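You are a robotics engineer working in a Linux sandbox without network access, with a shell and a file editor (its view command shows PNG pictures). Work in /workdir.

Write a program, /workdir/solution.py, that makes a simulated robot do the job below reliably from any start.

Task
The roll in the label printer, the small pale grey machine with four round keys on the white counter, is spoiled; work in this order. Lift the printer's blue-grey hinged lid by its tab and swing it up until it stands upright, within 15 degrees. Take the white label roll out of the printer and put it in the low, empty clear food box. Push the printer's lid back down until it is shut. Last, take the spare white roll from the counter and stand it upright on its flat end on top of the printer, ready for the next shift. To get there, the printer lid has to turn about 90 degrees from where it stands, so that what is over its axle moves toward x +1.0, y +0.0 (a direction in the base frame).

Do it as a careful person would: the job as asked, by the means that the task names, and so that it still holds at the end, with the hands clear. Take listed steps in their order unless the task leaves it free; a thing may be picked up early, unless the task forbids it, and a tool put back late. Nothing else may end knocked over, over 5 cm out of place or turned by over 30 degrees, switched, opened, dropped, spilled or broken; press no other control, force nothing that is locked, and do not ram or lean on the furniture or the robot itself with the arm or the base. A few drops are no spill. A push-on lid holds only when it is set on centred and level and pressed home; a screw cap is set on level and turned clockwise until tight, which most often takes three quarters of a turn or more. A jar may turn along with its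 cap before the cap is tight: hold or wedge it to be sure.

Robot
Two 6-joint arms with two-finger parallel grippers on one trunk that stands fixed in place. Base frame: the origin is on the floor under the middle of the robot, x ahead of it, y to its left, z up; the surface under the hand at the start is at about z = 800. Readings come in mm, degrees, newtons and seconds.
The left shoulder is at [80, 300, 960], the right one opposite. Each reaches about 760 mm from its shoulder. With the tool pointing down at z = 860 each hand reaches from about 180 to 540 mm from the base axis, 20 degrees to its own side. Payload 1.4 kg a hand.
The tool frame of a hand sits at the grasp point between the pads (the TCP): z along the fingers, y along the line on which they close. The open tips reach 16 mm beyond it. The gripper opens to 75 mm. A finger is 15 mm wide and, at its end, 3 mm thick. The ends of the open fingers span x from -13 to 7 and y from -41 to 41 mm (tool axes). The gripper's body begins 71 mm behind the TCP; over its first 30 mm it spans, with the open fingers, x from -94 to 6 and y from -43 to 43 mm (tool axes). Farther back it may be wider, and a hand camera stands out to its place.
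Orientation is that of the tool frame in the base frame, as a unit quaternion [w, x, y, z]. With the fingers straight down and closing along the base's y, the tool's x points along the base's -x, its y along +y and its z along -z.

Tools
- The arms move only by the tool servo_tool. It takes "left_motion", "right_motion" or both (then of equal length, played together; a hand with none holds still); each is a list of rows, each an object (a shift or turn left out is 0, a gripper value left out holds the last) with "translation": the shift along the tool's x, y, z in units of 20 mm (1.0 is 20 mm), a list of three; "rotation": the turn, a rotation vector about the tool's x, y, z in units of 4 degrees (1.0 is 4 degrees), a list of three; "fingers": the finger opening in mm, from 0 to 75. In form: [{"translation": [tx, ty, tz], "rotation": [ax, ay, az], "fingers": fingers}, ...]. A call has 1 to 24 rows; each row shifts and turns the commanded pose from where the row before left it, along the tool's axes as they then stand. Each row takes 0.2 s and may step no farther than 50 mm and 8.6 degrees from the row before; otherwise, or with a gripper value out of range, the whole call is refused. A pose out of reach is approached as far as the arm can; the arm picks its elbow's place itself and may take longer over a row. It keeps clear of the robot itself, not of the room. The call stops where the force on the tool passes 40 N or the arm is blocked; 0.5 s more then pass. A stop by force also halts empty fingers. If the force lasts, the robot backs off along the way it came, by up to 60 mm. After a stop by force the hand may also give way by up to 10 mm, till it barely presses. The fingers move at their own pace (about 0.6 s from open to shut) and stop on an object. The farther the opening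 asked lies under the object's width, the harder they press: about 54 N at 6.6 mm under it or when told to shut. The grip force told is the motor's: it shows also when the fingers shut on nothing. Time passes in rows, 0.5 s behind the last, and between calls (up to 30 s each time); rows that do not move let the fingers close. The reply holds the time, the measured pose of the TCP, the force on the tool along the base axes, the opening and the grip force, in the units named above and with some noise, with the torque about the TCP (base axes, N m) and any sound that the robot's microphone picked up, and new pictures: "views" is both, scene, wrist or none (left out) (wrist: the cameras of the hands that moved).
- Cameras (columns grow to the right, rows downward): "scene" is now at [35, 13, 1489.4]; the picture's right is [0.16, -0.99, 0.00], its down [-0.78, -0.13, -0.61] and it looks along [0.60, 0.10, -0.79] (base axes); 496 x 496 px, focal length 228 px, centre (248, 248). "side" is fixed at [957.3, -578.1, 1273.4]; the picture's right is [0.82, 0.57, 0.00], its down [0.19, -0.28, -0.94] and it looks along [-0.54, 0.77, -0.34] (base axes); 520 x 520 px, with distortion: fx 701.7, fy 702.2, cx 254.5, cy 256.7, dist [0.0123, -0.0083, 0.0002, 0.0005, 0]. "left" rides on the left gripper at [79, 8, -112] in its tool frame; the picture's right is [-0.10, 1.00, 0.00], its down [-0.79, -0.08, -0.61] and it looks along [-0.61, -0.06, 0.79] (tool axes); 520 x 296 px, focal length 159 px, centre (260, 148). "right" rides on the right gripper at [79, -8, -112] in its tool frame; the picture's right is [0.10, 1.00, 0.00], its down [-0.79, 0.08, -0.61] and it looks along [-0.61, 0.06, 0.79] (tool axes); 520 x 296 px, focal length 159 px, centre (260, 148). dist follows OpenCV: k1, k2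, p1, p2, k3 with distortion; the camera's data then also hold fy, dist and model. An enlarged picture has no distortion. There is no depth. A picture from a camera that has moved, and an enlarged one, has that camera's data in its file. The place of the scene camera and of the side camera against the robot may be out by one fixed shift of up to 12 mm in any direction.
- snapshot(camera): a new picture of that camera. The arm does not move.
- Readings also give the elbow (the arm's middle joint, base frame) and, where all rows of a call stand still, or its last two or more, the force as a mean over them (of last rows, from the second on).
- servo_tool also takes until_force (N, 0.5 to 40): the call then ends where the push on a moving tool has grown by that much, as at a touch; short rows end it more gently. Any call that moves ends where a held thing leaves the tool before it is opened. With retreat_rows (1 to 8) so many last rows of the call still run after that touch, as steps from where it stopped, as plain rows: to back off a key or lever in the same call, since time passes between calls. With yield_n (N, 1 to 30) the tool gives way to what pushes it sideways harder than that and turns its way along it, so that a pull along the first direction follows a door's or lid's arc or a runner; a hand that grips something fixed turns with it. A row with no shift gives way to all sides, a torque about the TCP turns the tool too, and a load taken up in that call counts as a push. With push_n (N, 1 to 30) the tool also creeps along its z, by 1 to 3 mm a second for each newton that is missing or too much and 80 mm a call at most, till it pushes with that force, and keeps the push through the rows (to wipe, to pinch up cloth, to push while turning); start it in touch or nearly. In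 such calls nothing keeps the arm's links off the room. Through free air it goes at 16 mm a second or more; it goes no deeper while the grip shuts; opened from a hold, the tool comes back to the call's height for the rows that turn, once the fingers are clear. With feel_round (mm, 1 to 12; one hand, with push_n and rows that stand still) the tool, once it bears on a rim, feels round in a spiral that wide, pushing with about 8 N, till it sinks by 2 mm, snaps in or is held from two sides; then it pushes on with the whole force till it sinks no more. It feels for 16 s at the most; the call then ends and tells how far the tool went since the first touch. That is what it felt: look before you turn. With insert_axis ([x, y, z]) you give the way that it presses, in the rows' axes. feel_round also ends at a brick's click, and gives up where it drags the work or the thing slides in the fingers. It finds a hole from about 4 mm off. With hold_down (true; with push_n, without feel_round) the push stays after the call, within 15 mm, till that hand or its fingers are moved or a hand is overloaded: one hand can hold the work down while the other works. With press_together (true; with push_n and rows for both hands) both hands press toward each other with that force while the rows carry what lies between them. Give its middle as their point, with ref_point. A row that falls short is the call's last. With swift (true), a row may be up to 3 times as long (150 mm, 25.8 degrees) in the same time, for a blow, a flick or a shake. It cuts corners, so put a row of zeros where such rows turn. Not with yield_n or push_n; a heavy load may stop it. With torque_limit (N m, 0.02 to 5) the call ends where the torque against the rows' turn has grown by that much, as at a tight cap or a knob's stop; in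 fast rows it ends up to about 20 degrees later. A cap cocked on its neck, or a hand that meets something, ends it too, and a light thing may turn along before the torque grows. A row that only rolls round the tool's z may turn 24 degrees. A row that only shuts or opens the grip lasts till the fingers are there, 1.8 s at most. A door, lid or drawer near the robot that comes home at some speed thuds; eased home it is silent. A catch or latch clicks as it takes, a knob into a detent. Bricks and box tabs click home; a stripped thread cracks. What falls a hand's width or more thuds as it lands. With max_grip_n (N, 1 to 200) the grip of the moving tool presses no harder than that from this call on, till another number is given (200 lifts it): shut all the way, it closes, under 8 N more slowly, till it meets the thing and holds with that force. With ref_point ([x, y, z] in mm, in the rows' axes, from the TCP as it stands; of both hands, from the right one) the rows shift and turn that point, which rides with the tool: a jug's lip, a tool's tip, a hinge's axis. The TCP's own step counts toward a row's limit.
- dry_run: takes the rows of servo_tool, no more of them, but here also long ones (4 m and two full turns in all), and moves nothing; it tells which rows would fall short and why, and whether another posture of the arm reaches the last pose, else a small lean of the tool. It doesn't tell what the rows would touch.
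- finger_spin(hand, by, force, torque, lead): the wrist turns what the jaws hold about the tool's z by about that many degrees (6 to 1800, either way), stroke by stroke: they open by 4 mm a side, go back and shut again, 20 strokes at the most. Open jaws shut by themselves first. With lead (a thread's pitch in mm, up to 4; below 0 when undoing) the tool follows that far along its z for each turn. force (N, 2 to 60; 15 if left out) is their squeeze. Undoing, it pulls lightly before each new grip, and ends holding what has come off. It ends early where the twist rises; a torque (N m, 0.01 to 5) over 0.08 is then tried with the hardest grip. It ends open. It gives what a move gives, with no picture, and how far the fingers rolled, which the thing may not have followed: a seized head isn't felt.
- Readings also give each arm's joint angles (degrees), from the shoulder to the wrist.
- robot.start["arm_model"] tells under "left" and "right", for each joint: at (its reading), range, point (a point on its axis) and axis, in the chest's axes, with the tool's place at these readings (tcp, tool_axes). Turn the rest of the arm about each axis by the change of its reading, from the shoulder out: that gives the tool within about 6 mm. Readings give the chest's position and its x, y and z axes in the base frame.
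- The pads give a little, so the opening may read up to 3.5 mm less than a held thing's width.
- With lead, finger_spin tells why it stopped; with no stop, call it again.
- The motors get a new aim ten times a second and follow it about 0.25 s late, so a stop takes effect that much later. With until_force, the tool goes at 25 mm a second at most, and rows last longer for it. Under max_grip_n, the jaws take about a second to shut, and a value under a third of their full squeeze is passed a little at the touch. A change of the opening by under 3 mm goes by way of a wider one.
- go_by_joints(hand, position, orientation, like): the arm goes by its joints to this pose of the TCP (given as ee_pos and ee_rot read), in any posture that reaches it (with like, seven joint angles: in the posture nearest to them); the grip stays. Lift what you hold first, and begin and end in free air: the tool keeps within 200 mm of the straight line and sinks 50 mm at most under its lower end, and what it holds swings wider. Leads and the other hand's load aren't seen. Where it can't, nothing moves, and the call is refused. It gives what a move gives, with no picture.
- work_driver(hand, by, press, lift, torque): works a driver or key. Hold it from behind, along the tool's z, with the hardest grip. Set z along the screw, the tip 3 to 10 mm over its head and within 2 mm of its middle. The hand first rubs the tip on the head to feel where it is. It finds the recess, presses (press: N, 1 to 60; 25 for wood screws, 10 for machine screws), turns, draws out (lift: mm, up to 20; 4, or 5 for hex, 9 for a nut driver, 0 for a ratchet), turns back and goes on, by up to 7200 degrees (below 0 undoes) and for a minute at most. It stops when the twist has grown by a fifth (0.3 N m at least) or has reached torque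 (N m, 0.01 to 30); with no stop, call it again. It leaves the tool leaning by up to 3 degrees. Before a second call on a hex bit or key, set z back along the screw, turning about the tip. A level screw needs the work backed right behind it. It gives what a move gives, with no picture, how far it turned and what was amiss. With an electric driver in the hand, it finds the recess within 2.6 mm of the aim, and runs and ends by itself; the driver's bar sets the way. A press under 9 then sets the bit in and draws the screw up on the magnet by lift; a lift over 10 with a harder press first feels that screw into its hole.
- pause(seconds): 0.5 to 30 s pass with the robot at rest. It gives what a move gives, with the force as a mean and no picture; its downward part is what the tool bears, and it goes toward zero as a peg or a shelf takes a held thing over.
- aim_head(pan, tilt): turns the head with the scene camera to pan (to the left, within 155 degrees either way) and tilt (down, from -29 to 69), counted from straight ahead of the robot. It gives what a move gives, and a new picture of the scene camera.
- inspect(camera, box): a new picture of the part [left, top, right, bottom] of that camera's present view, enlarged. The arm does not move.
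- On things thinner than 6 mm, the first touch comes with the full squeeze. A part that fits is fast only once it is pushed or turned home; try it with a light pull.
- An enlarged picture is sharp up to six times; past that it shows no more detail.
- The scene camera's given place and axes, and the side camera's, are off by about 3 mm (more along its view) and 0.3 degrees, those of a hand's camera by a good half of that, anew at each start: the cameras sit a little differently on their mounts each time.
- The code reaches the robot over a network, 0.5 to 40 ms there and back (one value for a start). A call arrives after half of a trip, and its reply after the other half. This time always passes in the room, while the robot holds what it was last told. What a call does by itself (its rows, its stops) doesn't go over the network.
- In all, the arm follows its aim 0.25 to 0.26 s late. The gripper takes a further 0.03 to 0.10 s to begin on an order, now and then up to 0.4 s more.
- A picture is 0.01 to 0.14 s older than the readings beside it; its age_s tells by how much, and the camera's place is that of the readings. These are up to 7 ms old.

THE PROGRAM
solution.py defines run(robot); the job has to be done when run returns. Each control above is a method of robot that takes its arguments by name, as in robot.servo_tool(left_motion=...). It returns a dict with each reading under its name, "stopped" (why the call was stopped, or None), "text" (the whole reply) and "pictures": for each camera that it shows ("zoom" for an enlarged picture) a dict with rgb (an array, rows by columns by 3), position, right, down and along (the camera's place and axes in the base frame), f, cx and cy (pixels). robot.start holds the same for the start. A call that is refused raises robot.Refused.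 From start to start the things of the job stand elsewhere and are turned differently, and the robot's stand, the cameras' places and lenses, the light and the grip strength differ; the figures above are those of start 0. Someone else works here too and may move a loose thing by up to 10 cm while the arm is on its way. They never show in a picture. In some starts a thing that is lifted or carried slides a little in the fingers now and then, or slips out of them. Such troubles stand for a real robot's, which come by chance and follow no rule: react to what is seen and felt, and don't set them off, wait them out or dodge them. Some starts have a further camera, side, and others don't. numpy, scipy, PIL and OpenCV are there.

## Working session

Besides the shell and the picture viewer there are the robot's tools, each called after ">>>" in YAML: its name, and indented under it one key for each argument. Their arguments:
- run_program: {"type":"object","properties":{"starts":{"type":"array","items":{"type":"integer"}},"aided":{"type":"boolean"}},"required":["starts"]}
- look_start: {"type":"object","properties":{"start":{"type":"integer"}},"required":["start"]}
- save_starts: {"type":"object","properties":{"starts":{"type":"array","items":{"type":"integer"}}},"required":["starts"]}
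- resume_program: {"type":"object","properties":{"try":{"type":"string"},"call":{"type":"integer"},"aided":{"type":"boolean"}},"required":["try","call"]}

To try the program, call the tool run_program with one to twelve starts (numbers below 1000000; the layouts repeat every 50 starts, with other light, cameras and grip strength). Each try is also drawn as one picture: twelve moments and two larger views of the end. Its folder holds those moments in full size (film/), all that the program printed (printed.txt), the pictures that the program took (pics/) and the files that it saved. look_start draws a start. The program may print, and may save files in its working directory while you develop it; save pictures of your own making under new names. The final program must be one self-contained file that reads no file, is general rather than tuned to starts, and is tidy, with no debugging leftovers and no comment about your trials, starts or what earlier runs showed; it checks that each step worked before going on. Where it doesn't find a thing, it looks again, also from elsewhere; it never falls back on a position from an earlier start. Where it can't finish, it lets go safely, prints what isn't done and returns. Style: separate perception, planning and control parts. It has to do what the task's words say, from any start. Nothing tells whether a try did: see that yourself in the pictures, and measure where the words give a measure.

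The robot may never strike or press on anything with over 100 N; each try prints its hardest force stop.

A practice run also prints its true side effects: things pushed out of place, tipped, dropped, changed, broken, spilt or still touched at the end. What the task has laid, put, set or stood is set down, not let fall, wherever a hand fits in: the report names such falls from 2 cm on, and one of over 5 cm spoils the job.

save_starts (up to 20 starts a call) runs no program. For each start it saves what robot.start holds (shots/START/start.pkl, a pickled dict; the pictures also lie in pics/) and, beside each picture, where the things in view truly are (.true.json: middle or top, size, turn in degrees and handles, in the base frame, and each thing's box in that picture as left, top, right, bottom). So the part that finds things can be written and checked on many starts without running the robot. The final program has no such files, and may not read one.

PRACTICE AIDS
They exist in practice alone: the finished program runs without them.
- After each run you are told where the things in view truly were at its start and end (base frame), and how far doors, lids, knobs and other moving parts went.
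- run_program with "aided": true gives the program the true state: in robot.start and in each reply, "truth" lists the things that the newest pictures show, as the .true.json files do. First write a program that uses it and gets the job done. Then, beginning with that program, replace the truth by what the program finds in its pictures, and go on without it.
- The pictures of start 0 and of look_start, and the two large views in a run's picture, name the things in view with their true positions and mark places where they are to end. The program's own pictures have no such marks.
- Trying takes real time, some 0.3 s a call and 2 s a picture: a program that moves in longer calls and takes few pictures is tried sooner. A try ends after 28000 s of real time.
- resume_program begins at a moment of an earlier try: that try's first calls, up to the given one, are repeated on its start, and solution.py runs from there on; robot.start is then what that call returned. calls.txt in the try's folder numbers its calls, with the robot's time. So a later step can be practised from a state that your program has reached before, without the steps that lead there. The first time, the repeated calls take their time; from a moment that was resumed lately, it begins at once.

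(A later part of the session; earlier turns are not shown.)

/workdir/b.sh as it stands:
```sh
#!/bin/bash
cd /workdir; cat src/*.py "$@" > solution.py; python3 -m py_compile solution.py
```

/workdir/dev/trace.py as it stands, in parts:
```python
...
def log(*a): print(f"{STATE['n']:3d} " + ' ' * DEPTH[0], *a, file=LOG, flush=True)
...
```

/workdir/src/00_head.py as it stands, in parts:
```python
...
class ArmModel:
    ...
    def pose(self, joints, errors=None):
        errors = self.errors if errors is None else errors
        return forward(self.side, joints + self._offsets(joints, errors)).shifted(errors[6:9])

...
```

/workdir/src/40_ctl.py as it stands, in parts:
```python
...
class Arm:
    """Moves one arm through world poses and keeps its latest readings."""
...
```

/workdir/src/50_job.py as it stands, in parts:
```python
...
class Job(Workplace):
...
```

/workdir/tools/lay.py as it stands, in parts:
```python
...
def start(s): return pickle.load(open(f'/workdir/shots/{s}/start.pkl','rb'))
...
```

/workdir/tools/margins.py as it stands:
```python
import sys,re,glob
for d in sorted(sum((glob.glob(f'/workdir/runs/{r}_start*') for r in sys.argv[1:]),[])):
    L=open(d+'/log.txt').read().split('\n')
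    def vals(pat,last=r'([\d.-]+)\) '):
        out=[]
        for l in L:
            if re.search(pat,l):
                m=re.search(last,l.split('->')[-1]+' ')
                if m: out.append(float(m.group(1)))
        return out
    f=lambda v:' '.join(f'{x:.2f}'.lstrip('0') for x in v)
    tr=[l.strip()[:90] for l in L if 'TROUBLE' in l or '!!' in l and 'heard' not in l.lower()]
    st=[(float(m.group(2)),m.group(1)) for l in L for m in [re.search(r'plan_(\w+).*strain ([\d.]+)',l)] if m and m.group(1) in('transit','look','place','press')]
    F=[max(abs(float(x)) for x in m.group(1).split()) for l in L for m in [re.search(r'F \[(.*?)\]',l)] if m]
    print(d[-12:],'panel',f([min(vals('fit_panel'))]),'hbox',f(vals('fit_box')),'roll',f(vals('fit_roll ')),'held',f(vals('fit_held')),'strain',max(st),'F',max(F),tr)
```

>>> run_program:
  starts: [127,128,130,135,137,138,139,140,141,143,145]
  aided: true

```text
start 127: the program ran to its end; ended at 434 s after 215 calls; force stops 0; side effects: none; picture: runs/021_start127/film.png
truly, at the start (base frame, mm): printer lid middle [604.0, 93.0, 889.0], turned to -0.0 degrees (shut 0.0, open 105.0); sample box middle [487.0, 309.0, 830.0], turned 129.0 degrees; label roll middle [576.0, -205.0, 829.0], turned 174.0 degrees; label printer middle [545.0, 67.0, 842.0], turned -67.0 degrees; biscuit price key middle [468.0, 95.0, 887.0], slid to -0.0 (shut 0.0, open 2.0); rusk price key middle [482.0, 61.0, 887.0], slid to -0.0 (shut 0.0, open 2.0); sweets price key middle [497.0, 26.0, 887.0], slid to -0.0 (shut 0.0, open 2.0); ink pad middle [700.0, -330.0, 808.0], turned -90.0 degrees; print key middle [512.0, -8.0, 887.0], slid to -0.0 (shut 0.0, open 2.0); rubber stamp middle [700.0, -190.0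, 839.0], turned -90.0 degrees; left counter drawer middle [620.0, 160.0, 645.0], slid to 0.0 (shut 0.0, open 380.0); right counter drawer middle [620.0, -520.0, 645.0], slid to 0.0 (shut 0.0, open 380.0); shop scale tare button middle [796.0, 260.0, 864.0], slid to -0.0 (shut 0.0, open 2.0); old price card middle [797.0, -340.0, 800.0], turned -90.0 degrees; empty roll core middle [775.0, -145.0, 808.0], turned -150.0 degrees; scan key middle [615.0, 660.0, 829.0], slid to -0.0 (shut 0.0, open 2.0)
truly, at the end (base frame, mm): printer lid middle [604.0, 93.0, 889.0], turned to -0.0 degrees (shut 0.0, open 105.0); label roll middle [486.0, 306.0, 831.0], turned 35.0 degrees; sample box middle [487.0, 309.0, 830.0], turned 129.0 degrees; label roll middle [610.0, 60.0, 919.0], turned -128.0 degrees; label printer middle [545.0, 67.0, 842.0], turned -67.0 degrees; biscuit price key middle [468.0, 95.0, 887.0], slid to -0.0 (shut 0.0, open 2.0)
truly, parts that move: printer lid turns from 0 (shut) to 105 (open) degrees: -0 at the start, -0 to 93.7 on the way, -0 at the end; biscuit price key slides from 0 (shut) to 2 (open) mm: -0 at the start, -0 to -0 on the way, -0 at the end; rusk price key slides from 0 (shut) to 2 (open) mm: -0 at the start, -0 to -0 on the way, -0 at the end; sweets price key slides from 0 (shut) to 2 (open) mm: -0 at the start, -0 to -0 on the way, -0 at the end; print key slides from 0 (shut) to 2 (open) mm: -0 at the start, -0 to -0 on the way, -0 at the end; left counter drawer slides from 0 (shut) to 380 (open) mm: 0 at the start, 0 to 0 on the way, 0 at the end; right counter drawer slides from 0 (shut) to 380 (open) mm: 0 at the start, 0 to 0 on the way, 0 at the end; shop scale tare button slides from 0 (shut) to 2 (open) mm: -0 at the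 start, -0 to -0 on the way, -0 at the end
Done.

start 128: the program ran to its end; ended at 342 s after 170 calls; force stops 0; side effects: none; picture: runs/021_start128/film.png
truly, at the start (base frame, mm): printer lid middle [591.0, 153.0, 889.0], turned to -0.0 degrees (shut 0.0, open 105.0); sample box middle [531.0, 363.0, 830.0], turned -172.0 degrees; label roll middle [421.0, -319.0, 829.0], turned 15.0 degrees; label printer middle [532.0, 127.0, 842.0], turned -67.0 degrees; biscuit price key middle [455.0, 155.0, 887.0], slid to -0.0 (shut 0.0, open 2.0); rusk price key middle [469.0, 121.0, 887.0], slid to -0.0 (shut 0.0, open 2.0); sweets price key middle [484.0, 86.0, 887.0], slid to -0.0 (shut 0.0, open 2.0); ink pad middle [650.0, -330.0, 808.0], turned -90.0 degrees; print key middle [499.0, 52.0, 887.0], slid to -0.0 (shut 0.0, open 2.0); rubber stamp middle [650.0, -190.0, 839.0], turned -90.0 degrees; left counter drawer middle [570.0, 160.0, 645.0], slid to 0.0 (shut 0.0, open 380.0); shop scale tare button middle [746.0, 260.0, 864.0], slid to -0.0 (shut 0.0, open 2.0); old price card middle [747.0, -340.0, 800.0], turned -90.0 degrees; right counter drawer middle [570.0, -520.0, 645.0], slid to 0.0 (shut 0.0, open 380.0); empty roll core middle [725.0, -145.0, 808.0], turned -150.0 degrees; scan key middle [565.0, 660.0, 829.0], slid to -0.0 (shut 0.0, open 2.0)
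truly, at the end (base frame, mm): printer lid middle [591.0, 153.0, 889.0], turned to -0.0 degrees (shut 0.0, open 105.0); label roll middle [515.0, 357.0, 831.0], turned -95.0 degrees; sample box middle [531.0, 362.0, 830.0], turned -172.0 degrees; label roll middle [594.0, 119.0, 919.0], turned 70.0 degrees; label printer middle [532.0, 127.0, 842.0], turned -67.0 degrees; biscuit price key middle [455.0, 155.0, 887.0], slid to -0.0 (shut 0.0, open 2.0); rusk price key middle [469.0, 121.0, 887.0], slid to -0.0 (shut 0.0, open 2.0); scan key middle [565.0, 660.0, 829.0], slid to -0.0 (shut 0.0, open 2.0); microfibre cloth middle [571.0, -681.0, 803.0], its own corners [[405.0, -511.0, 803.0], [403.0, -835.0, 804.0], [726.0, -843.0, 803.0], [728.0, -520.0, 805.0]], 100% lying open; ink pad middle [650.0, -330.0, 808.0], turned -90.0 degrees; price checker middle [580.0, 660.0, 814.0], turned -90.0 degrees
truly, parts that move: printer lid turns from 0 (shut) to 105 (open) degrees: -0 at the start, -0 to 86.2 on the way, -0 at the end; biscuit price key slides from 0 (shut) to 2 (open) mm: -0 at the start, -0 to -0 on the way, -0 at the end; rusk price key slides from 0 (shut) to 2 (open) mm: -0 at the start, -0 to -0 on the way, -0 at the end; sweets price key slides from 0 (shut) to 2 (open) mm: -0 at the start, -0 to -0 on the way, -0 at the end; print key slides from 0 (shut) to 2 (open) mm: -0 at the start, -0 to -0 on the way, -0 at the end; left counter drawer slides from 0 (shut) to 380 (open) mm: 0 at the start, 0 to 0 on the way, 0 at the end; shop scale tare button slides from 0 (shut) to 2 (open) mm: -0 at the start, -0 to -0 on the way, -0 at the end; right counter drawer slides from 0 (shut) to 380 (open) mm: 0 at the start, 0 to 0 on the way, 0 at the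 end
Done.

start 130: the program ran to its end; ended at 411 s after 196 calls; force stops 0; side effects: none; picture: runs/021_start130/film.png
truly, at the start (base frame, mm): printer lid middle [573.0, 11.0, 889.0], turned to -0.0 degrees (shut 0.0, open 105.0); sample box middle [472.0, 304.0, 830.0], turned -166.0 degrees; label roll middle [565.0, -208.0, 829.0], turned -86.0 degrees; label printer middle [512.0, -12.0, 842.0], turned -69.0 degrees; print key middle [477.0, -86.0, 887.0], slid to -0.0 (shut 0.0, open 2.0); ink pad middle [650.0, -330.0, 808.0], turned -90.0 degrees; sweets price key middle [464.0, -51.0, 887.0], slid to -0.0 (shut 0.0, open 2.0); rubber stamp middle [650.0, -190.0, 839.0], turned -90.0 degrees; biscuit price key middle [437.0, 19.0, 887.0], slid to -0.0 (shut 0.0, open 2.0); rusk price key middle [450.0, -16.0, 887.0], slid to -0.0 (shut 0.0, open 2.0); left counter drawer middle [570.0, 160.0, 645.0], slid to 0.0 (shut 0.0, open 380.0); shop scale tare button middle [746.0, 260.0, 864.0], slid to -0.0 (shut 0.0, open 2.0); old price card middle [747.0, -340.0, 800.0], turned -90.0 degrees; empty roll core middle [725.0, -145.0, 808.0], turned -150.0 degrees; right counter drawer middle [570.0, -520.0, 645.0], slid to 0.0 (shut 0.0, open 380.0); scan key middle [565.0, 660.0, 829.0], slid to -0.0 (shut 0.0, open 2.0)
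truly, at the end (base frame, mm): printer lid middle [573.0, 11.0, 889.0], turned to -0.0 degrees (shut 0.0, open 105.0); label roll middle [476.0, 308.0, 831.0], turned 102.0 degrees; sample box middle [472.0, 304.0, 830.0], turned -166.0 degrees; label roll middle [571.0, 11.0, 919.0], turned -73.0 degrees; label printer middle [512.0, -13.0, 842.0], turned -69.0 degrees; scan key middle [565.0, 660.0, 829.0], slid to -0.0 (shut 0.0, open 2.0); price checker middle [580.0, 660.0, 814.0], turned -90.0 degrees; microfibre cloth middle [571.0, -681.0, 803.0], its own corners [[405.0, -511.0, 803.0], [403.0, -835.0, 804.0], [726.0, -843.0, 803.0], [728.0, -520.0, 805.0]], 100% lying open
truly, parts that move: printer lid turns from 0 (shut) to 105 (open) degrees: -0 at the start, -0 to 90.9 on the way, -0 at the end; print key slides from 0 (shut) to 2 (open) mm: -0 at the start, -0 to -0 on the way, -0 at the end; sweets price key slides from 0 (shut) to 2 (open) mm: -0 at the start, -0 to -0 on the way, -0 at the end; biscuit price key slides from 0 (shut) to 2 (open) mm: -0 at the start, -0 to -0 on the way, -0 at the end; rusk price key slides from 0 (shut) to 2 (open) mm: -0 at the start, -0 to -0 on the way, -0 at the end; left counter drawer slides from 0 (shut) to 380 (open) mm: 0 at the start, 0 to 0 on the way, 0 at the end; shop scale tare button slides from 0 (shut) to 2 (open) mm: -0 at the start, -0 to -0 on the way, -0 at the end; right counter drawer slides from 0 (shut) to 380 (open) mm: 0 at the start, 0 to 0 on the way, 0 at the end
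Looking again: the spare roll is not where it was.
Done.

start 135: the program ran to its end; ended at 290 s after 144 calls; force stops 0; side effects: none; picture: runs/021_start135/film.png
truly, at the start (base frame, mm): printer lid middle [488.0, -29.0, 889.0], turned to -0.0 degrees (shut 0.0, open 105.0); sample box middle [518.0, 270.0, 830.0], turned 108.0 degrees; label roll middle [357.0, -204.0, 829.0], turned -130.0 degrees; label printer middle [425.0, -15.0, 842.0], turned -103.0 degrees; ink pad middle [550.0, -330.0, 808.0], turned -90.0 degrees; rubber stamp middle [550.0, -190.0, 839.0], turned -90.0 degrees; print key middle [354.0, -57.0, 887.0], slid to -0.0 (shut 0.0, open 2.0); biscuit price key middle [379.0, 53.0, 887.0], slid to -0.0 (shut 0.0, open 2.0); shop scale tare button middle [646.0, 260.0, 864.0], slid to -0.0 (shut 0.0, open 2.0); old price card middle [647.0, -340.0, 800.0], turned -90.0 degrees; sweets price key middle [363.0, -21.0, 887.0], slid to -0.0 (shut 0.0, open 2.0); empty roll core middle [625.0, -145.0, 808.0], turned 109.0 degrees; rusk price key middle [371.0, 16.0, 887.0], slid to -0.0 (shut 0.0, open 2.0); left counter drawer middle [470.0, 160.0, 645.0], slid to 0.0 (shut 0.0, open 380.0); label printer cord middle [629.0, -120.0, 818.0]; right counter drawer middle [470.0, -520.0, 645.0], slid to 0.0 (shut 0.0, open 380.0)
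truly, at the end (base frame, mm): printer lid middle [488.0, -29.0, 889.0], turned to -0.0 degrees (shut 0.0, open 105.0); label roll middle [521.0, 284.0, 831.0], turned -161.0 degrees; sample box middle [517.0, 270.0, 830.0], turned 109.0 degrees; label roll middle [490.0, -27.0, 919.0], turned -115.0 degrees; label printer middle [425.0, -15.0, 842.0], turned -103.0 degrees; scan key middle [465.0, 660.0, 829.0], slid to -0.0 (shut 0.0, open 2.0); ink pad middle [550.0, -330.0, 808.0], turned -90.0 degrees; price checker middle [480.0, 660.0, 814.0], turned -90.0 degrees; microfibre cloth middle [471.0, -681.0, 803.0], its own corners [[305.0, -511.0, 803.0], [303.0, -835.0, 804.0], [626.0, -843.0, 803.0], [628.0, -520.0, 805.0]], 100% lying open; print key middle [354.0, -57.0, 887.0], slid to -0.0 (shut 0.0, open 2.0); right counter drawer middle [470.0, -520.0, 645.0], slid to 0.0 (shut 0.0, open 380.0); biscuit price key middle [379.0, 53.0, 887.0], slid to -0.0 (shut 0.0, open 2.0); rubber stamp middle [550.0, -190.0, 839.0], turned -90.0 degrees
truly, parts that move: printer lid turns from 0 (shut) to 105 (open) degrees: -0 at the start, -0 to 87.6 on the way, -0 at the end; print key slides from 0 (shut) to 2 (open) mm: -0 at the start, -0 to -0 on the way, -0 at the end; biscuit price key slides from 0 (shut) to 2 (open) mm: -0 at the start, -0 to -0 on the way, -0 at the end; shop scale tare button slides from 0 (shut) to 2 (open) mm: -0 at the start, -0 to -0 on the way, -0 at the end; sweets price key slides from 0 (shut) to 2 (open) mm: -0 at the start, -0 to -0 on the way, -0 at the end; rusk price key slides from 0 (shut) to 2 (open) mm: -0 at the start, -0 to -0 on the way, -0 at the end; left counter drawer slides from 0 (shut) to 380 (open) mm: 0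 at the start, 0 to 0 on the way, 0 at the end; right counter drawer slides from 0 (shut) to 380 (open) mm: 0 at the start, 0 to 0 on the way, 0 at the end
Looking again: the left arm was stopped: stopped in row 4 (left hand): the held thing left the tool; the commanded pose is now the measured one.
Done.

start 137: the program ran to its end; ended at 327 s after 159 calls; force stops 0; side effects: none; picture: runs/021_start137/film.png
truly, at the start (base frame, mm): printer lid middle [559.0, 55.0, 889.0], turned to -0.0 degrees (shut 0.0, open 105.0); sample box middle [486.0, 342.0, 830.0], turned 171.0 degrees; label roll middle [375.0, -87.0, 829.0], turned -89.0 degrees; label printer middle [495.0, 52.0, 842.0], turned -87.0 degrees; biscuit price key middle [433.0, 106.0, 887.0], slid to -0.0 (shut 0.0, open 2.0); ink pad middle [600.0, -280.0, 808.0], turned -90.0 degrees; rusk price key middle [434.0, 68.0, 887.0], slid to -0.0 (shut 0.0, open 2.0); rubber stamp middle [600.0, -140.0, 839.0], turned -90.0 degrees; sweets price key middle [436.0, 31.0, 887.0], slid to -0.0 (shut 0.0, open 2.0); left counter drawer middle [520.0, 210.0, 645.0], slid to 0.0 (shut 0.0, open 380.0); shop scale tare button middle [696.0, 310.0, 864.0], slid to -0.0 (shut 0.0, open 2.0); print key middle [438.0, -6.0, 887.0], slid to -0.0 (shut 0.0, open 2.0); old price card middle [697.0, -290.0, 800.0], turned -90.0 degrees; right counter drawer middle [520.0, -470.0, 645.0], slid to 0.0 (shut 0.0, open 380.0); empty roll core middle [675.0, -95.0, 808.0], turned -150.0 degrees; microfibre cloth middle [521.0, -631.0, 803.0], its own corners [[355.0, -461.0, 803.0], [353.0, -785.0, 804.0], [676.0, -793.0, 803.0], [678.0, -470.0, 805.0]], 100% lying open
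truly, at the end (base frame, mm): printer lid middle [559.0, 55.0, 889.0], turned to -0.0 degrees (shut 0.0, open 105.0); label roll middle [486.0, 342.0, 831.0], turned -107.0 degrees; sample box middle [486.0, 342.0, 830.0], turned 171.0 degrees; label roll middle [559.0, 54.0, 919.0], turned -71.0 degrees; label printer middle [495.0, 52.0, 842.0], turned -87.0 degrees; microfibre cloth middle [521.0, -631.0, 803.0], its own corners [[355.0, -461.0, 803.0], [353.0, -785.0, 804.0], [676.0, -793.0, 803.0], [678.0, -470.0, 805.0]], 100% lying open; scan key middle [515.0, 710.0, 829.0], slid to -0.0 (shut 0.0, open 2.0); biscuit price key middle [433.0, 106.0, 887.0], slid to -0.0 (shut 0.0, open 2.0); price checker middle [530.0, 710.0, 814.0], turned -90.0 degrees; ink pad middle [600.0, -280.0, 808.0], turned -90.0 degrees
truly, parts that move: printer lid turns from 0 (shut) to 105 (open) degrees: -0 at the start, -0 to 86 on the way, -0 at the end; biscuit price key slides from 0 (shut) to 2 (open) mm: -0 at the start, -0 to -0 on the way, -0 at the end; rusk price key slides from 0 (shut) to 2 (open) mm: -0 at the start, -0 to -0 on the way, -0 at the end; sweets price key slides from 0 (shut) to 2 (open) mm: -0 at the start, -0 to -0 on the way, -0 at the end; left counter drawer slides from 0 (shut) to 380 (open) mm: 0 at the start, 0 to 0 on the way, 0 at the end; shop scale tare button slides from 0 (shut) to 2 (open) mm: -0 at the start, -0 to -0 on the way, -0 at the end; print key slides from 0 (shut) to 2 (open) mm: -0 at the start, -0 to -0 on the way, -0 at the end; right counter drawer slides from 0 (shut) to 380 (open) mm: 0 at the start, 0 to 0 on the way, 0 at the end
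Done.

start 138: the program ran to its end; ended at 301 s after 153 calls; force stops 0; side effects: none; picture: runs/021_start138/film.png
truly, at the start (base frame, mm): printer lid middle [535.0, 12.0, 889.0], turned to -0.0 degrees (shut 0.0, open 105.0); sample box middle [483.0, 263.0, 830.0], turned 49.0 degrees; label roll middle [412.0, -341.0, 829.0], turned 108.0 degrees; label printer middle [473.0, 32.0, 842.0], turned -107.0 degrees; biscuit price key middle [433.0, 103.0, 887.0], slid to -0.0 (shut 0.0, open 2.0); ink pad middle [600.0, -330.0, 808.0], turned -90.0 degrees; rusk price key middle [422.0, 68.0, 887.0], slid to -0.0 (shut 0.0, open 2.0); rubber stamp middle [600.0, -190.0, 839.0], turned -90.0 degrees; sweets price key middle [411.0, 32.0, 887.0], slid to -0.0 (shut 0.0, open 2.0); print key middle [399.0, -4.0, 887.0], slid to -0.0 (shut 0.0, open 2.0); shop scale tare button middle [696.0, 260.0, 864.0], slid to -0.0 (shut 0.0, open 2.0); left counter drawer middle [520.0, 160.0, 645.0], slid to 0.0 (shut 0.0, open 380.0); old price card middle [697.0, -340.0, 800.0], turned -90.0 degrees; empty roll core middle [674.0, -145.0, 808.0], turned 26.0 degrees; right counter drawer middle [520.0, -520.0, 645.0], slid to 0.0 (shut 0.0, open 380.0); label printer cord middle [670.0, -95.0, 812.0]
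truly, at the end (base frame, mm): printer lid middle [535.0, 12.0, 889.0], turned to -0.0 degrees (shut 0.0, open 105.0); label roll middle [489.0, 262.0, 831.0], turned 134.0 degrees; sample box middle [483.0, 263.0, 830.0], turned 49.0 degrees; label roll middle [533.0, 14.0, 919.0], turned 146.0 degrees; label printer middle [473.0, 32.0, 842.0], turned -108.0 degrees; scan key middle [515.0, 660.0, 829.0], slid to -0.0 (shut 0.0, open 2.0); price checker middle [530.0, 660.0, 814.0], turned -90.0 degrees; ink pad middle [600.0, -330.0, 808.0], turned -90.0 degrees; microfibre cloth middle [521.0, -681.0, 803.0], its own corners [[355.0, -511.0, 803.0], [353.0, -835.0, 804.0], [676.0, -843.0, 803.0], [678.0, -520.0, 805.0]], 100% lying open; biscuit price key middle [433.0, 103.0, 887.0], slid to -0.0 (shut 0.0, open 2.0); rusk price key middle [422.0, 68.0, 887.0], slid to -0.0 (shut 0.0, open 2.0)
truly, parts that move: printer lid turns from 0 (shut) to 105 (open) degrees: -0 at the start, -0 to 87.2 on the way, -0 at the end; biscuit price key slides from 0 (shut) to 2 (open) mm: -0 at the start, -0 to -0 on the way, -0 at the end; rusk price key slides from 0 (shut) to 2 (open) mm: -0 at the start, -0 to -0 on the way, -0 at the end; sweets price key slides from 0 (shut) to 2 (open) mm: -0 at the start, -0 to -0 on the way, -0 at the end; print key slides from 0 (shut) to 2 (open) mm: -0 at the start, -0 to -0 on the way, -0 at the end; shop scale tare button slides from 0 (shut) to 2 (open) mm: -0 at the start, -0 to -0 on the way, -0 at the end; left counter drawer slides from 0 (shut) to 380 (open) mm: 0 at the start, 0 to 0 on the way, 0 at the end; right counter drawer slides from 0 (shut) to 380 (open) mm: 0 at the start, 0 to 0 on the way, 0 at the end
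Done.

start 139: the program ran to its end; ended at 387 s after 189 calls; force stops 0; side effects: none; picture: runs/021_start139/film.png
truly, at the start (base frame, mm): printer lid middle [550.0, 51.0, 889.0], turned to -0.0 degrees (shut 0.0, open 105.0); sample box middle [504.0, 360.0, 830.0], turned -15.0 degrees; label roll middle [469.0, -242.0, 829.0], turned -74.0 degrees; label printer middle [488.0, 35.0, 842.0], turned -76.0 degrees; ink pad middle [600.0, -330.0, 808.0], turned -90.0 degrees; biscuit price key middle [416.0, 75.0, 887.0], slid to -0.0 (shut 0.0, open 2.0); rubber stamp middle [600.0, -190.0, 839.0], turned -90.0 degrees; rusk price key middle [426.0, 38.0, 887.0], slid to -0.0 (shut 0.0, open 2.0); print key middle [444.0, -34.0, 887.0], slid to -0.0 (shut 0.0, open 2.0); sweets price key middle [435.0, 2.0, 887.0], slid to -0.0 (shut 0.0, open 2.0); shop scale tare button middle [696.0, 260.0, 864.0], slid to -0.0 (shut 0.0, open 2.0); left counter drawer middle [520.0, 160.0, 645.0], slid to 0.0 (shut 0.0, open 380.0); old price card middle [697.0, -340.0, 800.0], turned -90.0 degrees; empty roll core middle [675.0, -145.0, 808.0], turned -150.0 degrees; right counter drawer middle [520.0, -520.0, 645.0], slid to 0.0 (shut 0.0, open 380.0); scan key middle [515.0, 660.0, 829.0], slid to -0.0 (shut 0.0, open 2.0)
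truly, at the end (base frame, mm): printer lid middle [550.0, 51.0, 889.0], turned to -0.0 degrees (shut 0.0, open 105.0); label roll middle [502.0, 359.0, 831.0], turned -108.0 degrees; sample box middle [504.0, 360.0, 830.0], turned -15.0 degrees; label roll middle [551.0, 52.0, 919.0], turned -50.0 degrees; label printer middle [488.0, 35.0, 842.0], turned -76.0 degrees; scan key middle [515.0, 660.0, 829.0], slid to -0.0 (shut 0.0, open 2.0); price checker middle [530.0, 660.0, 814.0], turned -90.0 degrees; ink pad middle [600.0, -330.0, 808.0], turned -90.0 degrees; microfibre cloth middle [521.0, -681.0, 803.0], its own corners [[355.0, -511.0, 803.0], [353.0, -835.0, 804.0], [676.0, -843.0, 803.0], [678.0, -520.0, 805.0]], 100% lying open; biscuit price key middle [416.0, 75.0, 887.0], slid to -0.0 (shut 0.0, open 2.0)
truly, parts that move: printer lid turns from 0 (shut) to 105 (open) degrees: -0 at the start, -0 to 90.7 on the way, -0 at the end; biscuit price key slides from 0 (shut) to 2 (open) mm: -0 at the start, -0 to -0 on the way, -0 at the end; rusk price key slides from 0 (shut) to 2 (open) mm: -0 at the start, -0 to -0 on the way, -0 at the end; print key slides from 0 (shut) to 2 (open) mm: -0 at the start, -0 to -0 on the way, -0 at the end; sweets price key slides from 0 (shut) to 2 (open) mm: -0 at the start, -0 to -0 on the way, -0 at the end; shop scale tare button slides from 0 (shut) to 2 (open) mm: -0 at the start, -0 to -0 on the way, -0 at the end; left counter drawer slides from 0 (shut) to 380 (open) mm: 0 at the start, 0 to 0 on the way, 0 at the end; right counter drawer slides from 0 (shut) to 380 (open) mm: 0 at the start, 0 to 0 on the way, 0 at the end
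Done.

start 140: the program ran to its end; ended at 343 s after 166 calls; force stops 0; side effects: none; picture: runs/021_start140/film.png
truly, at the start (base frame, mm): printer lid middle [542.0, -30.0, 889.0], turned to -0.0 degrees (shut 0.0, open 105.0); sample box middle [405.0, 177.0, 830.0], turned -122.0 degrees; label roll middle [519.0, -178.0, 829.0], turned 122.0 degrees; label printer middle [477.0, -30.0, 842.0], turned -90.0 degrees; ink pad middle [600.0, -380.0, 808.0], turned -90.0 degrees; print key middle [418.0, -86.0, 887.0], slid to -0.0 (shut 0.0, open 2.0); rubber stamp middle [600.0, -240.0, 839.0], turned -90.0 degrees; sweets price key middle [418.0, -49.0, 887.0], slid to -0.0 (shut 0.0, open 2.0); biscuit price key middle [418.0, 26.0, 887.0], slid to -0.0 (shut 0.0, open 2.0); rusk price key middle [418.0, -11.0, 887.0], slid to -0.0 (shut 0.0, open 2.0); empty roll core middle [675.0, -195.0, 808.0], turned -150.0 degrees; shop scale tare button middle [696.0, 210.0, 864.0], slid to -0.0 (shut 0.0, open 2.0); old price card middle [697.0, -390.0, 800.0], turned -90.0 degrees; left counter drawer middle [520.0, 110.0, 645.0], slid to 0.0 (shut 0.0, open 380.0); scan key middle [515.0, 610.0, 829.0], slid to -0.0 (shut 0.0, open 2.0); label printer cord middle [694.0, -149.0, 812.0]
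truly, at the end (base frame, mm): printer lid middle [542.0, -30.0, 889.0], turned to -0.0 degrees (shut 0.0, open 105.0); label roll middle [412.0, 177.0, 831.0], turned 150.0 degrees; sample box middle [405.0, 177.0, 830.0], turned -122.0 degrees; label roll middle [542.0, -30.0, 919.0], turned 105.0 degrees; label printer middle [478.0, -30.0, 842.0], turned -90.0 degrees; scan key middle [515.0, 610.0, 829.0], slid to -0.0 (shut 0.0, open 2.0); price checker middle [530.0, 610.0, 814.0], turned -90.0 degrees; ink pad middle [600.0, -380.0, 808.0], turned -90.0 degrees; print key middle [418.0, -86.0, 887.0], slid to -0.0 (shut 0.0, open 2.0)
truly, parts that move: printer lid turns from 0 (shut) to 105 (open) degrees: -0 at the start, -0 to 88.2 on the way, -0 at the end; print key slides from 0 (shut) to 2 (open) mm: -0 at the start, -0 to -0 on the way, -0 at the end; sweets price key slides from 0 (shut) to 2 (open) mm: -0 at the start, -0 to -0 on the way, -0 at the end; biscuit price key slides from 0 (shut) to 2 (open) mm: -0 at the start, -0 to -0 on the way, -0 at the end; rusk price key slides from 0 (shut) to 2 (open) mm: -0 at the start, -0 to -0 on the way, -0 at the end; shop scale tare button slides from 0 (shut) to 2 (open) mm: -0 at the start, -0 to -0 on the way, -0 at the end; left counter drawer slides from 0 (shut) to 380 (open) mm: 0 at the start, 0 to 0 on the way, 0 at the end; scan key slides from 0 (shut) to 2 (open) mm: -0 at the start, -0 to -0 on the way, -0 at the end
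Done.

start 141: the program ran to its end; ended at 380 s after 181 calls; force stops 0; side effects: none; picture: runs/021_start141/film.png
truly, at the start (base frame, mm): printer lid middle [560.0, -48.0, 889.0], turned to -0.0 degrees (shut 0.0, open 105.0); sample box middle [439.0, 249.0, 830.0], turned -144.0 degrees; label roll middle [592.0, -225.0, 829.0], turned 0.0 degrees; label printer middle [496.0, -38.0, 842.0], turned -98.0 degrees; print key middle [429.0, -85.0, 887.0], slid to -0.0 (shut 0.0, open 2.0); sweets price key middle [434.0, -48.0, 887.0], slid to -0.0 (shut 0.0, open 2.0); ink pad middle [650.0, -380.0, 808.0], turned -90.0 degrees; rubber stamp middle [650.0, -240.0, 839.0], turned -90.0 degrees; biscuit price key middle [445.0, 26.0, 887.0], slid to -0.0 (shut 0.0, open 2.0); rusk price key middle [440.0, -11.0, 887.0], slid to -0.0 (shut 0.0, open 2.0); empty roll core middle [724.0, -195.0, 808.0], turned 84.0 degrees; left counter drawer middle [570.0, 110.0, 645.0], slid to 0.0 (shut 0.0, open 380.0); scan key middle [565.0, 610.0, 829.0], slid to -0.0 (shut 0.0, open 2.0); label printer cord middle [714.0, -144.0, 813.0]; shop scale tare button middle [746.0, 210.0, 864.0], slid to -0.0 (shut 0.0, open 2.0); price checker middle [580.0, 610.0, 814.0], turned -90.0 degrees
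truly, at the end (base frame, mm): printer lid middle [560.0, -48.0, 889.0], turned to -0.0 degrees (shut 0.0, open 105.0); label roll middle [442.0, 258.0, 831.0], turned -74.0 degrees; sample box middle [439.0, 249.0, 830.0], turned -144.0 degrees; label roll middle [560.0, -45.0, 919.0], turned 29.0 degrees; label printer middle [496.0, -38.0, 842.0], turned -98.0 degrees; scan key middle [565.0, 610.0, 829.0], slid to -0.0 (shut 0.0, open 2.0); price checker middle [580.0, 610.0, 814.0], turned -90.0 degrees; print key middle [429.0, -85.0, 887.0], slid to -0.0 (shut 0.0, open 2.0); ink pad middle [650.0, -380.0, 808.0], turned -90.0 degrees
truly, parts that move: printer lid turns from 0 (shut) to 105 (open) degrees: -0 at the start, -0 to 88.7 on the way, -0 at the end; print key slides from 0 (shut) to 2 (open) mm: -0 at the start, -0 to -0 on the way, -0 at the end; sweets price key slides from 0 (shut) to 2 (open) mm: -0 at the start, -0 to -0 on the way, -0 at the end; biscuit price key slides from 0 (shut) to 2 (open) mm: -0 at the start, -0 to -0 on the way, -0 at the end; rusk price key slides from 0 (shut) to 2 (open) mm: -0 at the start, -0 to -0 on the way, -0 at the end; left counter drawer slides from 0 (shut) to 380 (open) mm: 0 at the start, 0 to 0 on the way, 0 at the end; scan key slides from 0 (shut) to 2 (open) mm: -0 at the start, -0 to -0 on the way, -0 at the end; shop scale tare button slides from 0 (shut) to 2 (open) mm: -0 at the start, -0 to -0 on the way, -0 at the end
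Done.

start 143: the program ran to its end; ended at 368 s after 184 calls; force stops 0; side effects: none; picture: runs/021_start143/film.png
truly, at the start (base frame, mm): printer lid middle [578.0, -6.0, 889.0], turned to -0.0 degrees (shut 0.0, open 105.0); sample box middle [529.0, 313.0, 830.0], turned 44.0 degrees; label roll middle [466.0, -289.0, 829.0], turned 149.0 degrees; label printer middle [516.0, -22.0, 842.0], turned -75.0 degrees; print key middle [473.0, -92.0, 887.0], slid to -0.0 (shut 0.0, open 2.0); sweets price key middle [463.0, -56.0, 887.0], slid to -0.0 (shut 0.0, open 2.0); ink pad middle [650.0, -380.0, 808.0], turned -90.0 degrees; rubber stamp middle [650.0, -240.0, 839.0], turned -90.0 degrees; rusk price key middle [454.0, -20.0, 887.0], slid to -0.0 (shut 0.0, open 2.0); biscuit price key middle [444.0, 17.0, 887.0], slid to -0.0 (shut 0.0, open 2.0); empty roll core middle [725.0, -195.0, 808.0], turned -150.0 degrees; left counter drawer middle [570.0, 110.0, 645.0], slid to 0.0 (shut 0.0, open 380.0); scan key middle [565.0, 610.0, 829.0], slid to -0.0 (shut 0.0, open 2.0); shop scale tare button middle [746.0, 210.0, 864.0], slid to -0.0 (shut 0.0, open 2.0); price checker middle [580.0, 610.0, 814.0], turned -90.0 degrees; old price card middle [747.0, -390.0, 800.0], turned -90.0 degrees
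truly, at the end (base frame, mm): printer lid middle [578.0, -6.0, 889.0], turned to -0.0 degrees (shut 0.0, open 105.0); label roll middle [531.0, 318.0, 831.0], turned -93.0 degrees; sample box middle [529.0, 313.0, 830.0], turned 44.0 degrees; label roll middle [580.0, -5.0, 919.0], turned -171.0 degrees; label printer middle [516.0, -22.0, 842.0], turned -75.0 degrees; scan key middle [565.0, 610.0, 829.0], slid to -0.0 (shut 0.0, open 2.0); price checker middle [580.0, 610.0, 814.0], turned -90.0 degrees; ink pad middle [650.0, -380.0, 808.0], turned -90.0 degrees; print key middle [473.0, -92.0, 887.0], slid to -0.0 (shut 0.0, open 2.0)
truly, parts that move: printer lid turns from 0 (shut) to 105 (open) degrees: -0 at the start, -0 to 90.1 on the way, -0 at the end; print key slides from 0 (shut) to 2 (open) mm: -0 at the start, -0 to -0 on the way, -0 at the end; sweets price key slides from 0 (shut) to 2 (open) mm: -0 at the start, -0 to -0 on the way, -0 at the end; rusk price key slides from 0 (shut) to 2 (open) mm: -0 at the start, -0 to -0 on the way, -0 at the end; biscuit price key slides from 0 (shut) to 2 (open) mm: -0 at the start, -0 to -0 on the way, -0 at the end; left counter drawer slides from 0 (shut) to 380 (open) mm: 0 at the start, 0 to 0 on the way, 0 at the end; scan key slides from 0 (shut) to 2 (open) mm: -0 at the start, -0 to -0 on the way, -0 at the end; shop scale tare button slides from 0 (shut) to 2 (open) mm: -0 at the start, -0 to -0 on the way, -0 at the end
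Looking again: the spare roll is not where it was.
Done.

start 145: the program ran to its end; ended at 359 s after 178 calls; force stops 0; side effects: none; picture: runs/021_start145/film.png
truly, at the start (base frame, mm): printer lid middle [602.0, 37.0, 889.0], turned to -0.0 degrees (shut 0.0, open 105.0); sample box middle [538.0, 286.0, 830.0], turned -6.0 degrees; label roll middle [483.0, -282.0, 829.0], turned 171.0 degrees; label printer middle [540.0, 53.0, 842.0], turned -104.0 degrees; biscuit price key middle [496.0, 122.0, 887.0], slid to -0.0 (shut 0.0, open 2.0); rusk price key middle [487.0, 86.0, 887.0], slid to -0.0 (shut 0.0, open 2.0); sweets price key middle [478.0, 50.0, 887.0], slid to -0.0 (shut 0.0, open 2.0); print key middle [468.0, 13.0, 887.0], slid to -0.0 (shut 0.0, open 2.0); ink pad middle [700.0, -330.0, 808.0], turned -90.0 degrees; rubber stamp middle [700.0, -190.0, 839.0], turned -90.0 degrees; left counter drawer middle [620.0, 160.0, 645.0], slid to 0.0 (shut 0.0, open 380.0); right counter drawer middle [620.0, -520.0, 645.0], slid to 0.0 (shut 0.0, open 380.0); shop scale tare button middle [796.0, 260.0, 864.0], slid to -0.0 (shut 0.0, open 2.0); old price card middle [797.0, -340.0, 800.0], turned -90.0 degrees; empty roll core middle [775.0, -145.0, 808.0], turned -150.0 degrees; label printer cord middle [750.0, -78.0, 813.0]
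truly, at the end (base frame, mm): printer lid middle [602.0, 37.0, 889.0], turned to -0.0 degrees (shut 0.0, open 105.0); label roll middle [515.0, 290.0, 831.0], turned -105.0 degrees; sample box middle [538.0, 286.0, 830.0], turned -6.0 degrees; label roll middle [599.0, 33.0, 919.0], turned -163.0 degrees; label printer middle [540.0, 53.0, 842.0], turned -104.0 degrees; biscuit price key middle [496.0, 122.0, 887.0], slid to -0.0 (shut 0.0, open 2.0)
truly, parts that move: printer lid turns from 0 (shut) to 105 (open) degrees: -0 at the start, -0 to 89.5 on the way, -0 at the end; biscuit price key slides from 0 (shut) to 2 (open) mm: -0 at the start, -0 to -0 on the way, -0 at the end; rusk price key slides from 0 (shut) to 2 (open) mm: -0 at the start, -0 to -0 on the way, -0 at the end; sweets price key slides from 0 (shut) to 2 (open) mm: -0 at the start, -0 to -0 on the way, -0 at the end; print key slides from 0 (shut) to 2 (open) mm: -0 at the start, -0 to -0 on the way, -0 at the end; left counter drawer slides from 0 (shut) to 380 (open) mm: 0 at the start, 0 to 0 on the way, 0 at the end; right counter drawer slides from 0 (shut) to 380 (open) mm: 0 at the start, 0 to 0 on the way, 0 at the end; shop scale tare button slides from 0 (shut) to 2 (open) mm: -0 at the start, -0 to -0 on the way, -0 at the end
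Done.
```

```bash
cd /workdir; python3 tools/margins.py 021; grep -n -B12 -A8 'left the tool' runs/021_start135/log.txt | cut -c1-190 | head -40; echo; grep -B14 -A14 'not where it was' runs/021_start130/log.txt | grep -v 'find_box' | cut -c1-190
```

```text
021_start127 panel .83 hbox .59 roll .90 .75 .79 .71 .53 held .86 .59 strain (0.25, 'place') F 12.0 []
021_start128 panel .91 hbox .85 roll .89 .71 held .71 .55 strain (0.33, 'place') F 8.0 []
021_start130 panel .85 hbox .80 roll .93 .74 .71 .13 .13 .94 .76 held .74 .34 strain (0.07, 'place') F 7.0 ['158     TROUBLE in approach_roll the spare roll is not where it was']
021_start135 panel .91 hbox .50 roll .94 .71 held .53 .61 strain (0.08, 'place') F 9.0 ['69           !! stopped in row 4 (left hand): the held thing left the tool; the commanded ', '69     TROUBLE in put_in_box the left arm was stopped: stopped in row 4 (left hand): the h']
021_start137 panel .87 hbox .80 roll .93 .71 held .58 .61 strain (0.22, 'place') F 8.0 []
021_start138 panel .83 hbox .66 roll .89 .79 held .64 .65 strain (0.15, 'place') F 6.0 []
021_start139 panel .87 hbox .80 roll .93 .65 .64 .56 .66 held .61 .41 strain (0.08, 'place') F 9.0 []
021_start140 panel .91 hbox .67 roll .86 .80 .86 .51 .82 held .79 .60 strain (0.22, 'place') F 8.0 []
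021_start141 panel .92 hbox .62 roll .92 .54 .69 .52 .62 held .92 .53 strain (0.08, 'place') F 7.0 []
021_start143 panel .93 hbox .55 roll .91 .13 .88 .82 held .74 .56 strain (0.15, 'place') F 7.0 ['146     TROUBLE in approach_roll the spare roll is not where it was']
021_start145 panel .84 hbox .75 roll .85 .73 held .98 .52 strain (0.25, 'place') F 9.0 []
64- 62      . enter l at [484.  -21.  861.9] miss [0.2 0.4 0.4] trim [ 0.8  3.2 -8.2] F [ 0. -2.  3.] w 74.9
65- 63          TRUE label roll [([491, -34, 839], 115, 90)]
66- 63      . grip l at [485.3 -20.8 861.9] miss [1.5 0.6 0.4] trim [ 0.8  3.2 -8.2] F [-3.  3.  1.] w 57.9
67- 64          TRUE label roll [([472, -25, 892], 147, 91)]
68- 64    put_in_box left False
69- 64     plan_place left hold([ 4.2  0.  24.2]) -> plan(left strain 0.00 cost 0.00 [-0.3 -0.  -1.2  0.6  1.4  0. ]) 
70- 65           TRUE label roll [([514, 213, 931], -171, 91)]
71- 66           TRUE label roll [([509, 262, 913], -165, 91)]
72- 68     fit_held_roll P[502.2 270.9 950.8]/-162.0 P[ 4.2  0.  24.2]/0.0 -> m([14.9 -0.9 28.8] ax[-0.01, 1.0, -0.01] h155 0.53) 
73- 68     fit_box P[517.9 277.6 800. ]/110.6 -> m([514.  280.7 800.8] ax[0.0, -0.0, 1.0] h109 0.50) 
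74- 68     find_box 110 -> m([513.9 280.8 800.9] ax[0.0, -0.0, 1.0] h109 0.50) m([515.2 375.  800. ] ax[0.0, -0.0, 1.0] h113 0.35) m([618.2 229.7 799.6] ax[0.0, 0.0, 1.0] h-2 0.32) 
75- 69           TRUE label roll [([521, 284, 831], -161, 90)]
76: 69           !! stopped in row 4 (left hand): the held thing left the tool; the commanded pose is now the measured one []
77: 69     TROUBLE in put_in_box the left arm was stopped: stopped in row 4 (left hand): the held thing left the tool; the commanded pose is now the measured one
78- 69   stand_back 
79- 72   find_printer 
80- 73    fit_panel P[384.8   1.2 885. ]/-12.5 -> fit(P[384.8   1.2 885. ]/-12.5 1.00) 
81- 73    lid_angle P[384.8   1.2 885. ]/-12.5 -> 88.50 1.87 
82- 73   find_box 
83- 74    find_box 110 -> m([515.7 278.4 801.6] ax[-0.0, 0.0, 1.0] h108 0.76) m([516.2 279.6 800.7] ax[0.0, -0.0, 1.0] h110 0.67) m([529.5 239.4 802.4] ax[0.0, -0.0, 1.0] h111 0.47) 
84- 74   find_roll old
85- 75    find_roll_in_bay P[384.8   1.2 885. ]/-12.5 -> m([468.8 -17.6 842.3] ax[0.13, 0.98, 0.15] h-8 0.54) m([484.7 -22.3 866.7] ax[0.09, 0.98, 0.16] h-5 0.40) m([497.8 -23.1 849.7] ax[0.

142   carry_roll spare
142    cords_around P[ 566.8 -208.2  828.3]/0.0
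143     fit_roll P[ 566.8 -208.2  828.3]/0.0 -> m([ 567.3 -208.4  827.4] ax[0.0, 0.0, 1.0] h0 0.93) 
146     fit_roll P[ 566.8 -208.2  828.3]/0.0 -> m([ 563.9 -209.3  827.1] ax[0.0, -0.0, 1.0] h0 0.74) 
149     fit_roll P[ 566.8 -208.2  828.3]/0.0 -> m([ 566.1 -208.3  825.7] ax[0.0, -0.0, 1.0] h0 0.71) 
150           TRUE label roll [([468, -203, 829], -86, 0)]
152     fit_roll P[ 566.8 -208.2  828.3]/0.0 -> m([ 565.1 -206.9  829. ] ax[0.0, -0.0, 1.0] h0 0.13) 
153    -> 223pts
153    choose_pick spare
153     plan_disentangle 223pts right P[ 566.8 -208.2  828.3]/0.0 -> plan(right strain 0.15 cost 0.29 [45.6  7.1  0.4 31.3 -2.7 73.9  0.2  1.8 34.  -0.3 -2.1  0.1]) hold([1.8 0.  5.2]) [6.8s
153    approach_roll spare
156     fit_roll P[ 566.8 -208.2  828.3]/0.0 -> m([ 557.2 -199.9  827.1] ax[-0.0, 0.0, 1.0] h0 0.13) 
157     find_roll spare
158      find_rolls 110 -> m([ 469.5 -203.   828. ] ax[0.0, -0.0, 1.0] h0 0.91) m([ 471.8 -204.2  824.9] ax[-0.0, 0.0, 1.0] h0 0.90) m([ 472.7 -203.9  824.1] ax[-0.89, 0.46, -0.0] h-115 0.44
158     TROUBLE in approach_roll the spare roll is not where it was
158   stand_back 
158   find_printer 
159    fit_panel P[475.2 -28.  885. ]/20.9 -> fit(P[475.1 -28.  885. ]/20.9 1.00) 
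159    lid_angle P[475.1 -28.  885. ]/20.9 -> 0.50 1.95 
160   find_roll spare
161    find_rolls 70 -> m([ 519.1 -217.   826.7] ax[0.99, -0.15, 0.0] h-51 0.32) m([ 514.6 -229.2  827.7] ax[-0.83, 0.55, 0.0] h156 0.32) m([ 576.2 -235.2  825.9] ax[1.0, 0.02, 0.0] h72 0.21
162    find_rolls 180 -> m([ 388.6 -181.9  826.7] ax[0.0, 1.0, 0.0] h137 0.23) m([ 441.4 -182.   829.8] ax[0.0, -0.0, 1.0] h0 0.21) m([ 585.3 -130.2  827.8] ax[0.86, 0.5, 0.0] h10 0.21) 
163    find_rolls 180 -> m([388.  452.7 826.9] ax[-0.01, 1.0, -0.0] h-113 0.30) m([400.3 466.3 826.4] ax[1.0, 0.06, 0.0] h59 0.29) m([644.3 465.6 827.9] ax[1.0, 0.03, 0.0] h26 0.22) 
164    find_rolls 180 -> m([ 472.1 -204.   824.5] ax[0.0, -0.0, 1.0] h0 0.86) m([ 469.3 -202.7  828.7] ax[0.0, 0.0, 1.0] h0 0.86) m([ 473.1 -203.9  824.4] ax[-0.88, 0.47, 0.0] h-149 0.41) 
164   carry_roll spare
164    cords_around P[ 472.1 -204.   824.5]/0.0
165     fit_roll P[ 472.1 -204.   824.5]/0.0 -> m([ 472.4 -204.2  823.7] ax[0.0, -0.0, 1.0] h0 0.94) 
```

```bash
cd /workdir; for f in runs/0{1,2}*_start*/log.txt; do if grep -q 'held thing left' $f; then echo "== $f: $(tail -1 $(dirname $f)/printed.txt | cut -c1-100)"; grep -E 'TRUE label roll|grip [lr] |held thing left' $f | grep -B3 -A1 '!!' | cut -c1-110 | sed 's/  */ /g'; fi; done 2>/dev/null | head -90
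```

```text
== runs/013_start3/log.txt: Done.
108 TRUE label roll [([563, 238, 831], -14, 90)]
172 . grip r at [ 513.3 -185.4 832.6] miss [ 1. 0.3 -1. ] trim [-0.5 -0.7 -5.7] F [-1. -1. 2.] w 53.
173 TRUE label roll [([504, -190, 829], -150, 0)]
173 !! stopped in row 11 (right hand): the held thing left the tool; the commanded pose is now the m
173 TROUBLE in grasp the right arm was stopped: stopped in row 11 (right hand): the held thing left the to
== runs/014_start17/log.txt: Done.
128 TRUE label roll [([556, 286, 831], -116, 90)]
175 . grip r at [ 468.3 -338. 832.1] miss [-0.1 0.4 -1.1] trim [-1.7 -0.5 -3.6] F [-2. 0. 1.] w 53.
176 TRUE label roll [([474, -327, 829], 135, 0)]
176 !! stopped in row 11 (right hand): the held thing left the tool; the commanded pose is now the m
176 TROUBLE in take the right arm was stopped: stopped in row 11 (right hand): the held thing left the too
== runs/018_start49/log.txt: Done.
 77 TRUE label roll [([587, 250, 954], 1, 91)]
 78 TRUE label roll [([572, 355, 925], -8, 89)]
 81 TRUE label roll [([373, 459, 827], -149, 90)]
 81 !! stopped in row 21 (left hand): the held thing left the tool; the commanded pose is now the me
 81 TROUBLE in put_in_box the left arm was stopped: stopped in row 21 (left hand): the held thing left the
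== runs/021_start135/log.txt: Done.
 65 TRUE label roll [([514, 213, 931], -171, 91)]
 66 TRUE label roll [([509, 262, 913], -165, 91)]
 69 TRUE label roll [([521, 284, 831], -161, 90)]
 69 !! stopped in row 4 (left hand): the held thing left the tool; the commanded pose is now the mea
 69 TROUBLE in put_in_box the left arm was stopped: stopped in row 4 (left hand): the held thing left the 
```

```bash
cd /workdir; cat > dev/drop.py <<'E'


# ---------------- practice only: let each roll go once on the way ----------------
DROP = dict(left=None, done=set(), name=None)
_carry = Job.carry_roll
def _c(s, name, *a):
    if name not in DROP['done']:
        rng = np.random.default_rng(int(abs(sum(STATE['spy'].start['left_ee_pos']) * 1e3 + STATE['n'])))
        DROP.update(left=int(rng.integers(7, 30)), name=name)
    return _carry(s, name, *a)
Job.carry_roll = _c
_s2 = Arm._send
def _dropping(a, commands, *x, **k):
    if not a.hold or DROP['left'] is None or a.opening != 0 or x:
        return _s2(a, commands, *x, **k)
    if len(commands) <= DROP['left']:
        DROP['left'] -= len(commands)
        return _s2(a, commands, *x, **k)
    n = DROP['left']; DROP['left'] = None; DROP['done'].add(DROP['name'])
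    rows = (commands[:n + 1] + [commands[n]] * 3)
    if n: _s2(a, rows[:n])
    log('DROPPING', DROP['name'], 'from', (a.pose() * a.hold.roll).p)
    _s2(a, rows[n:], a.hold.width + 6)
    _s2(a, [a.command] * 3, 0.0)
    return 'the held thing left the tool (practice)'
Arm._send = _dropping
E
./b.sh dev/trace.py dev/drop.py
```

```text
(no output)
```

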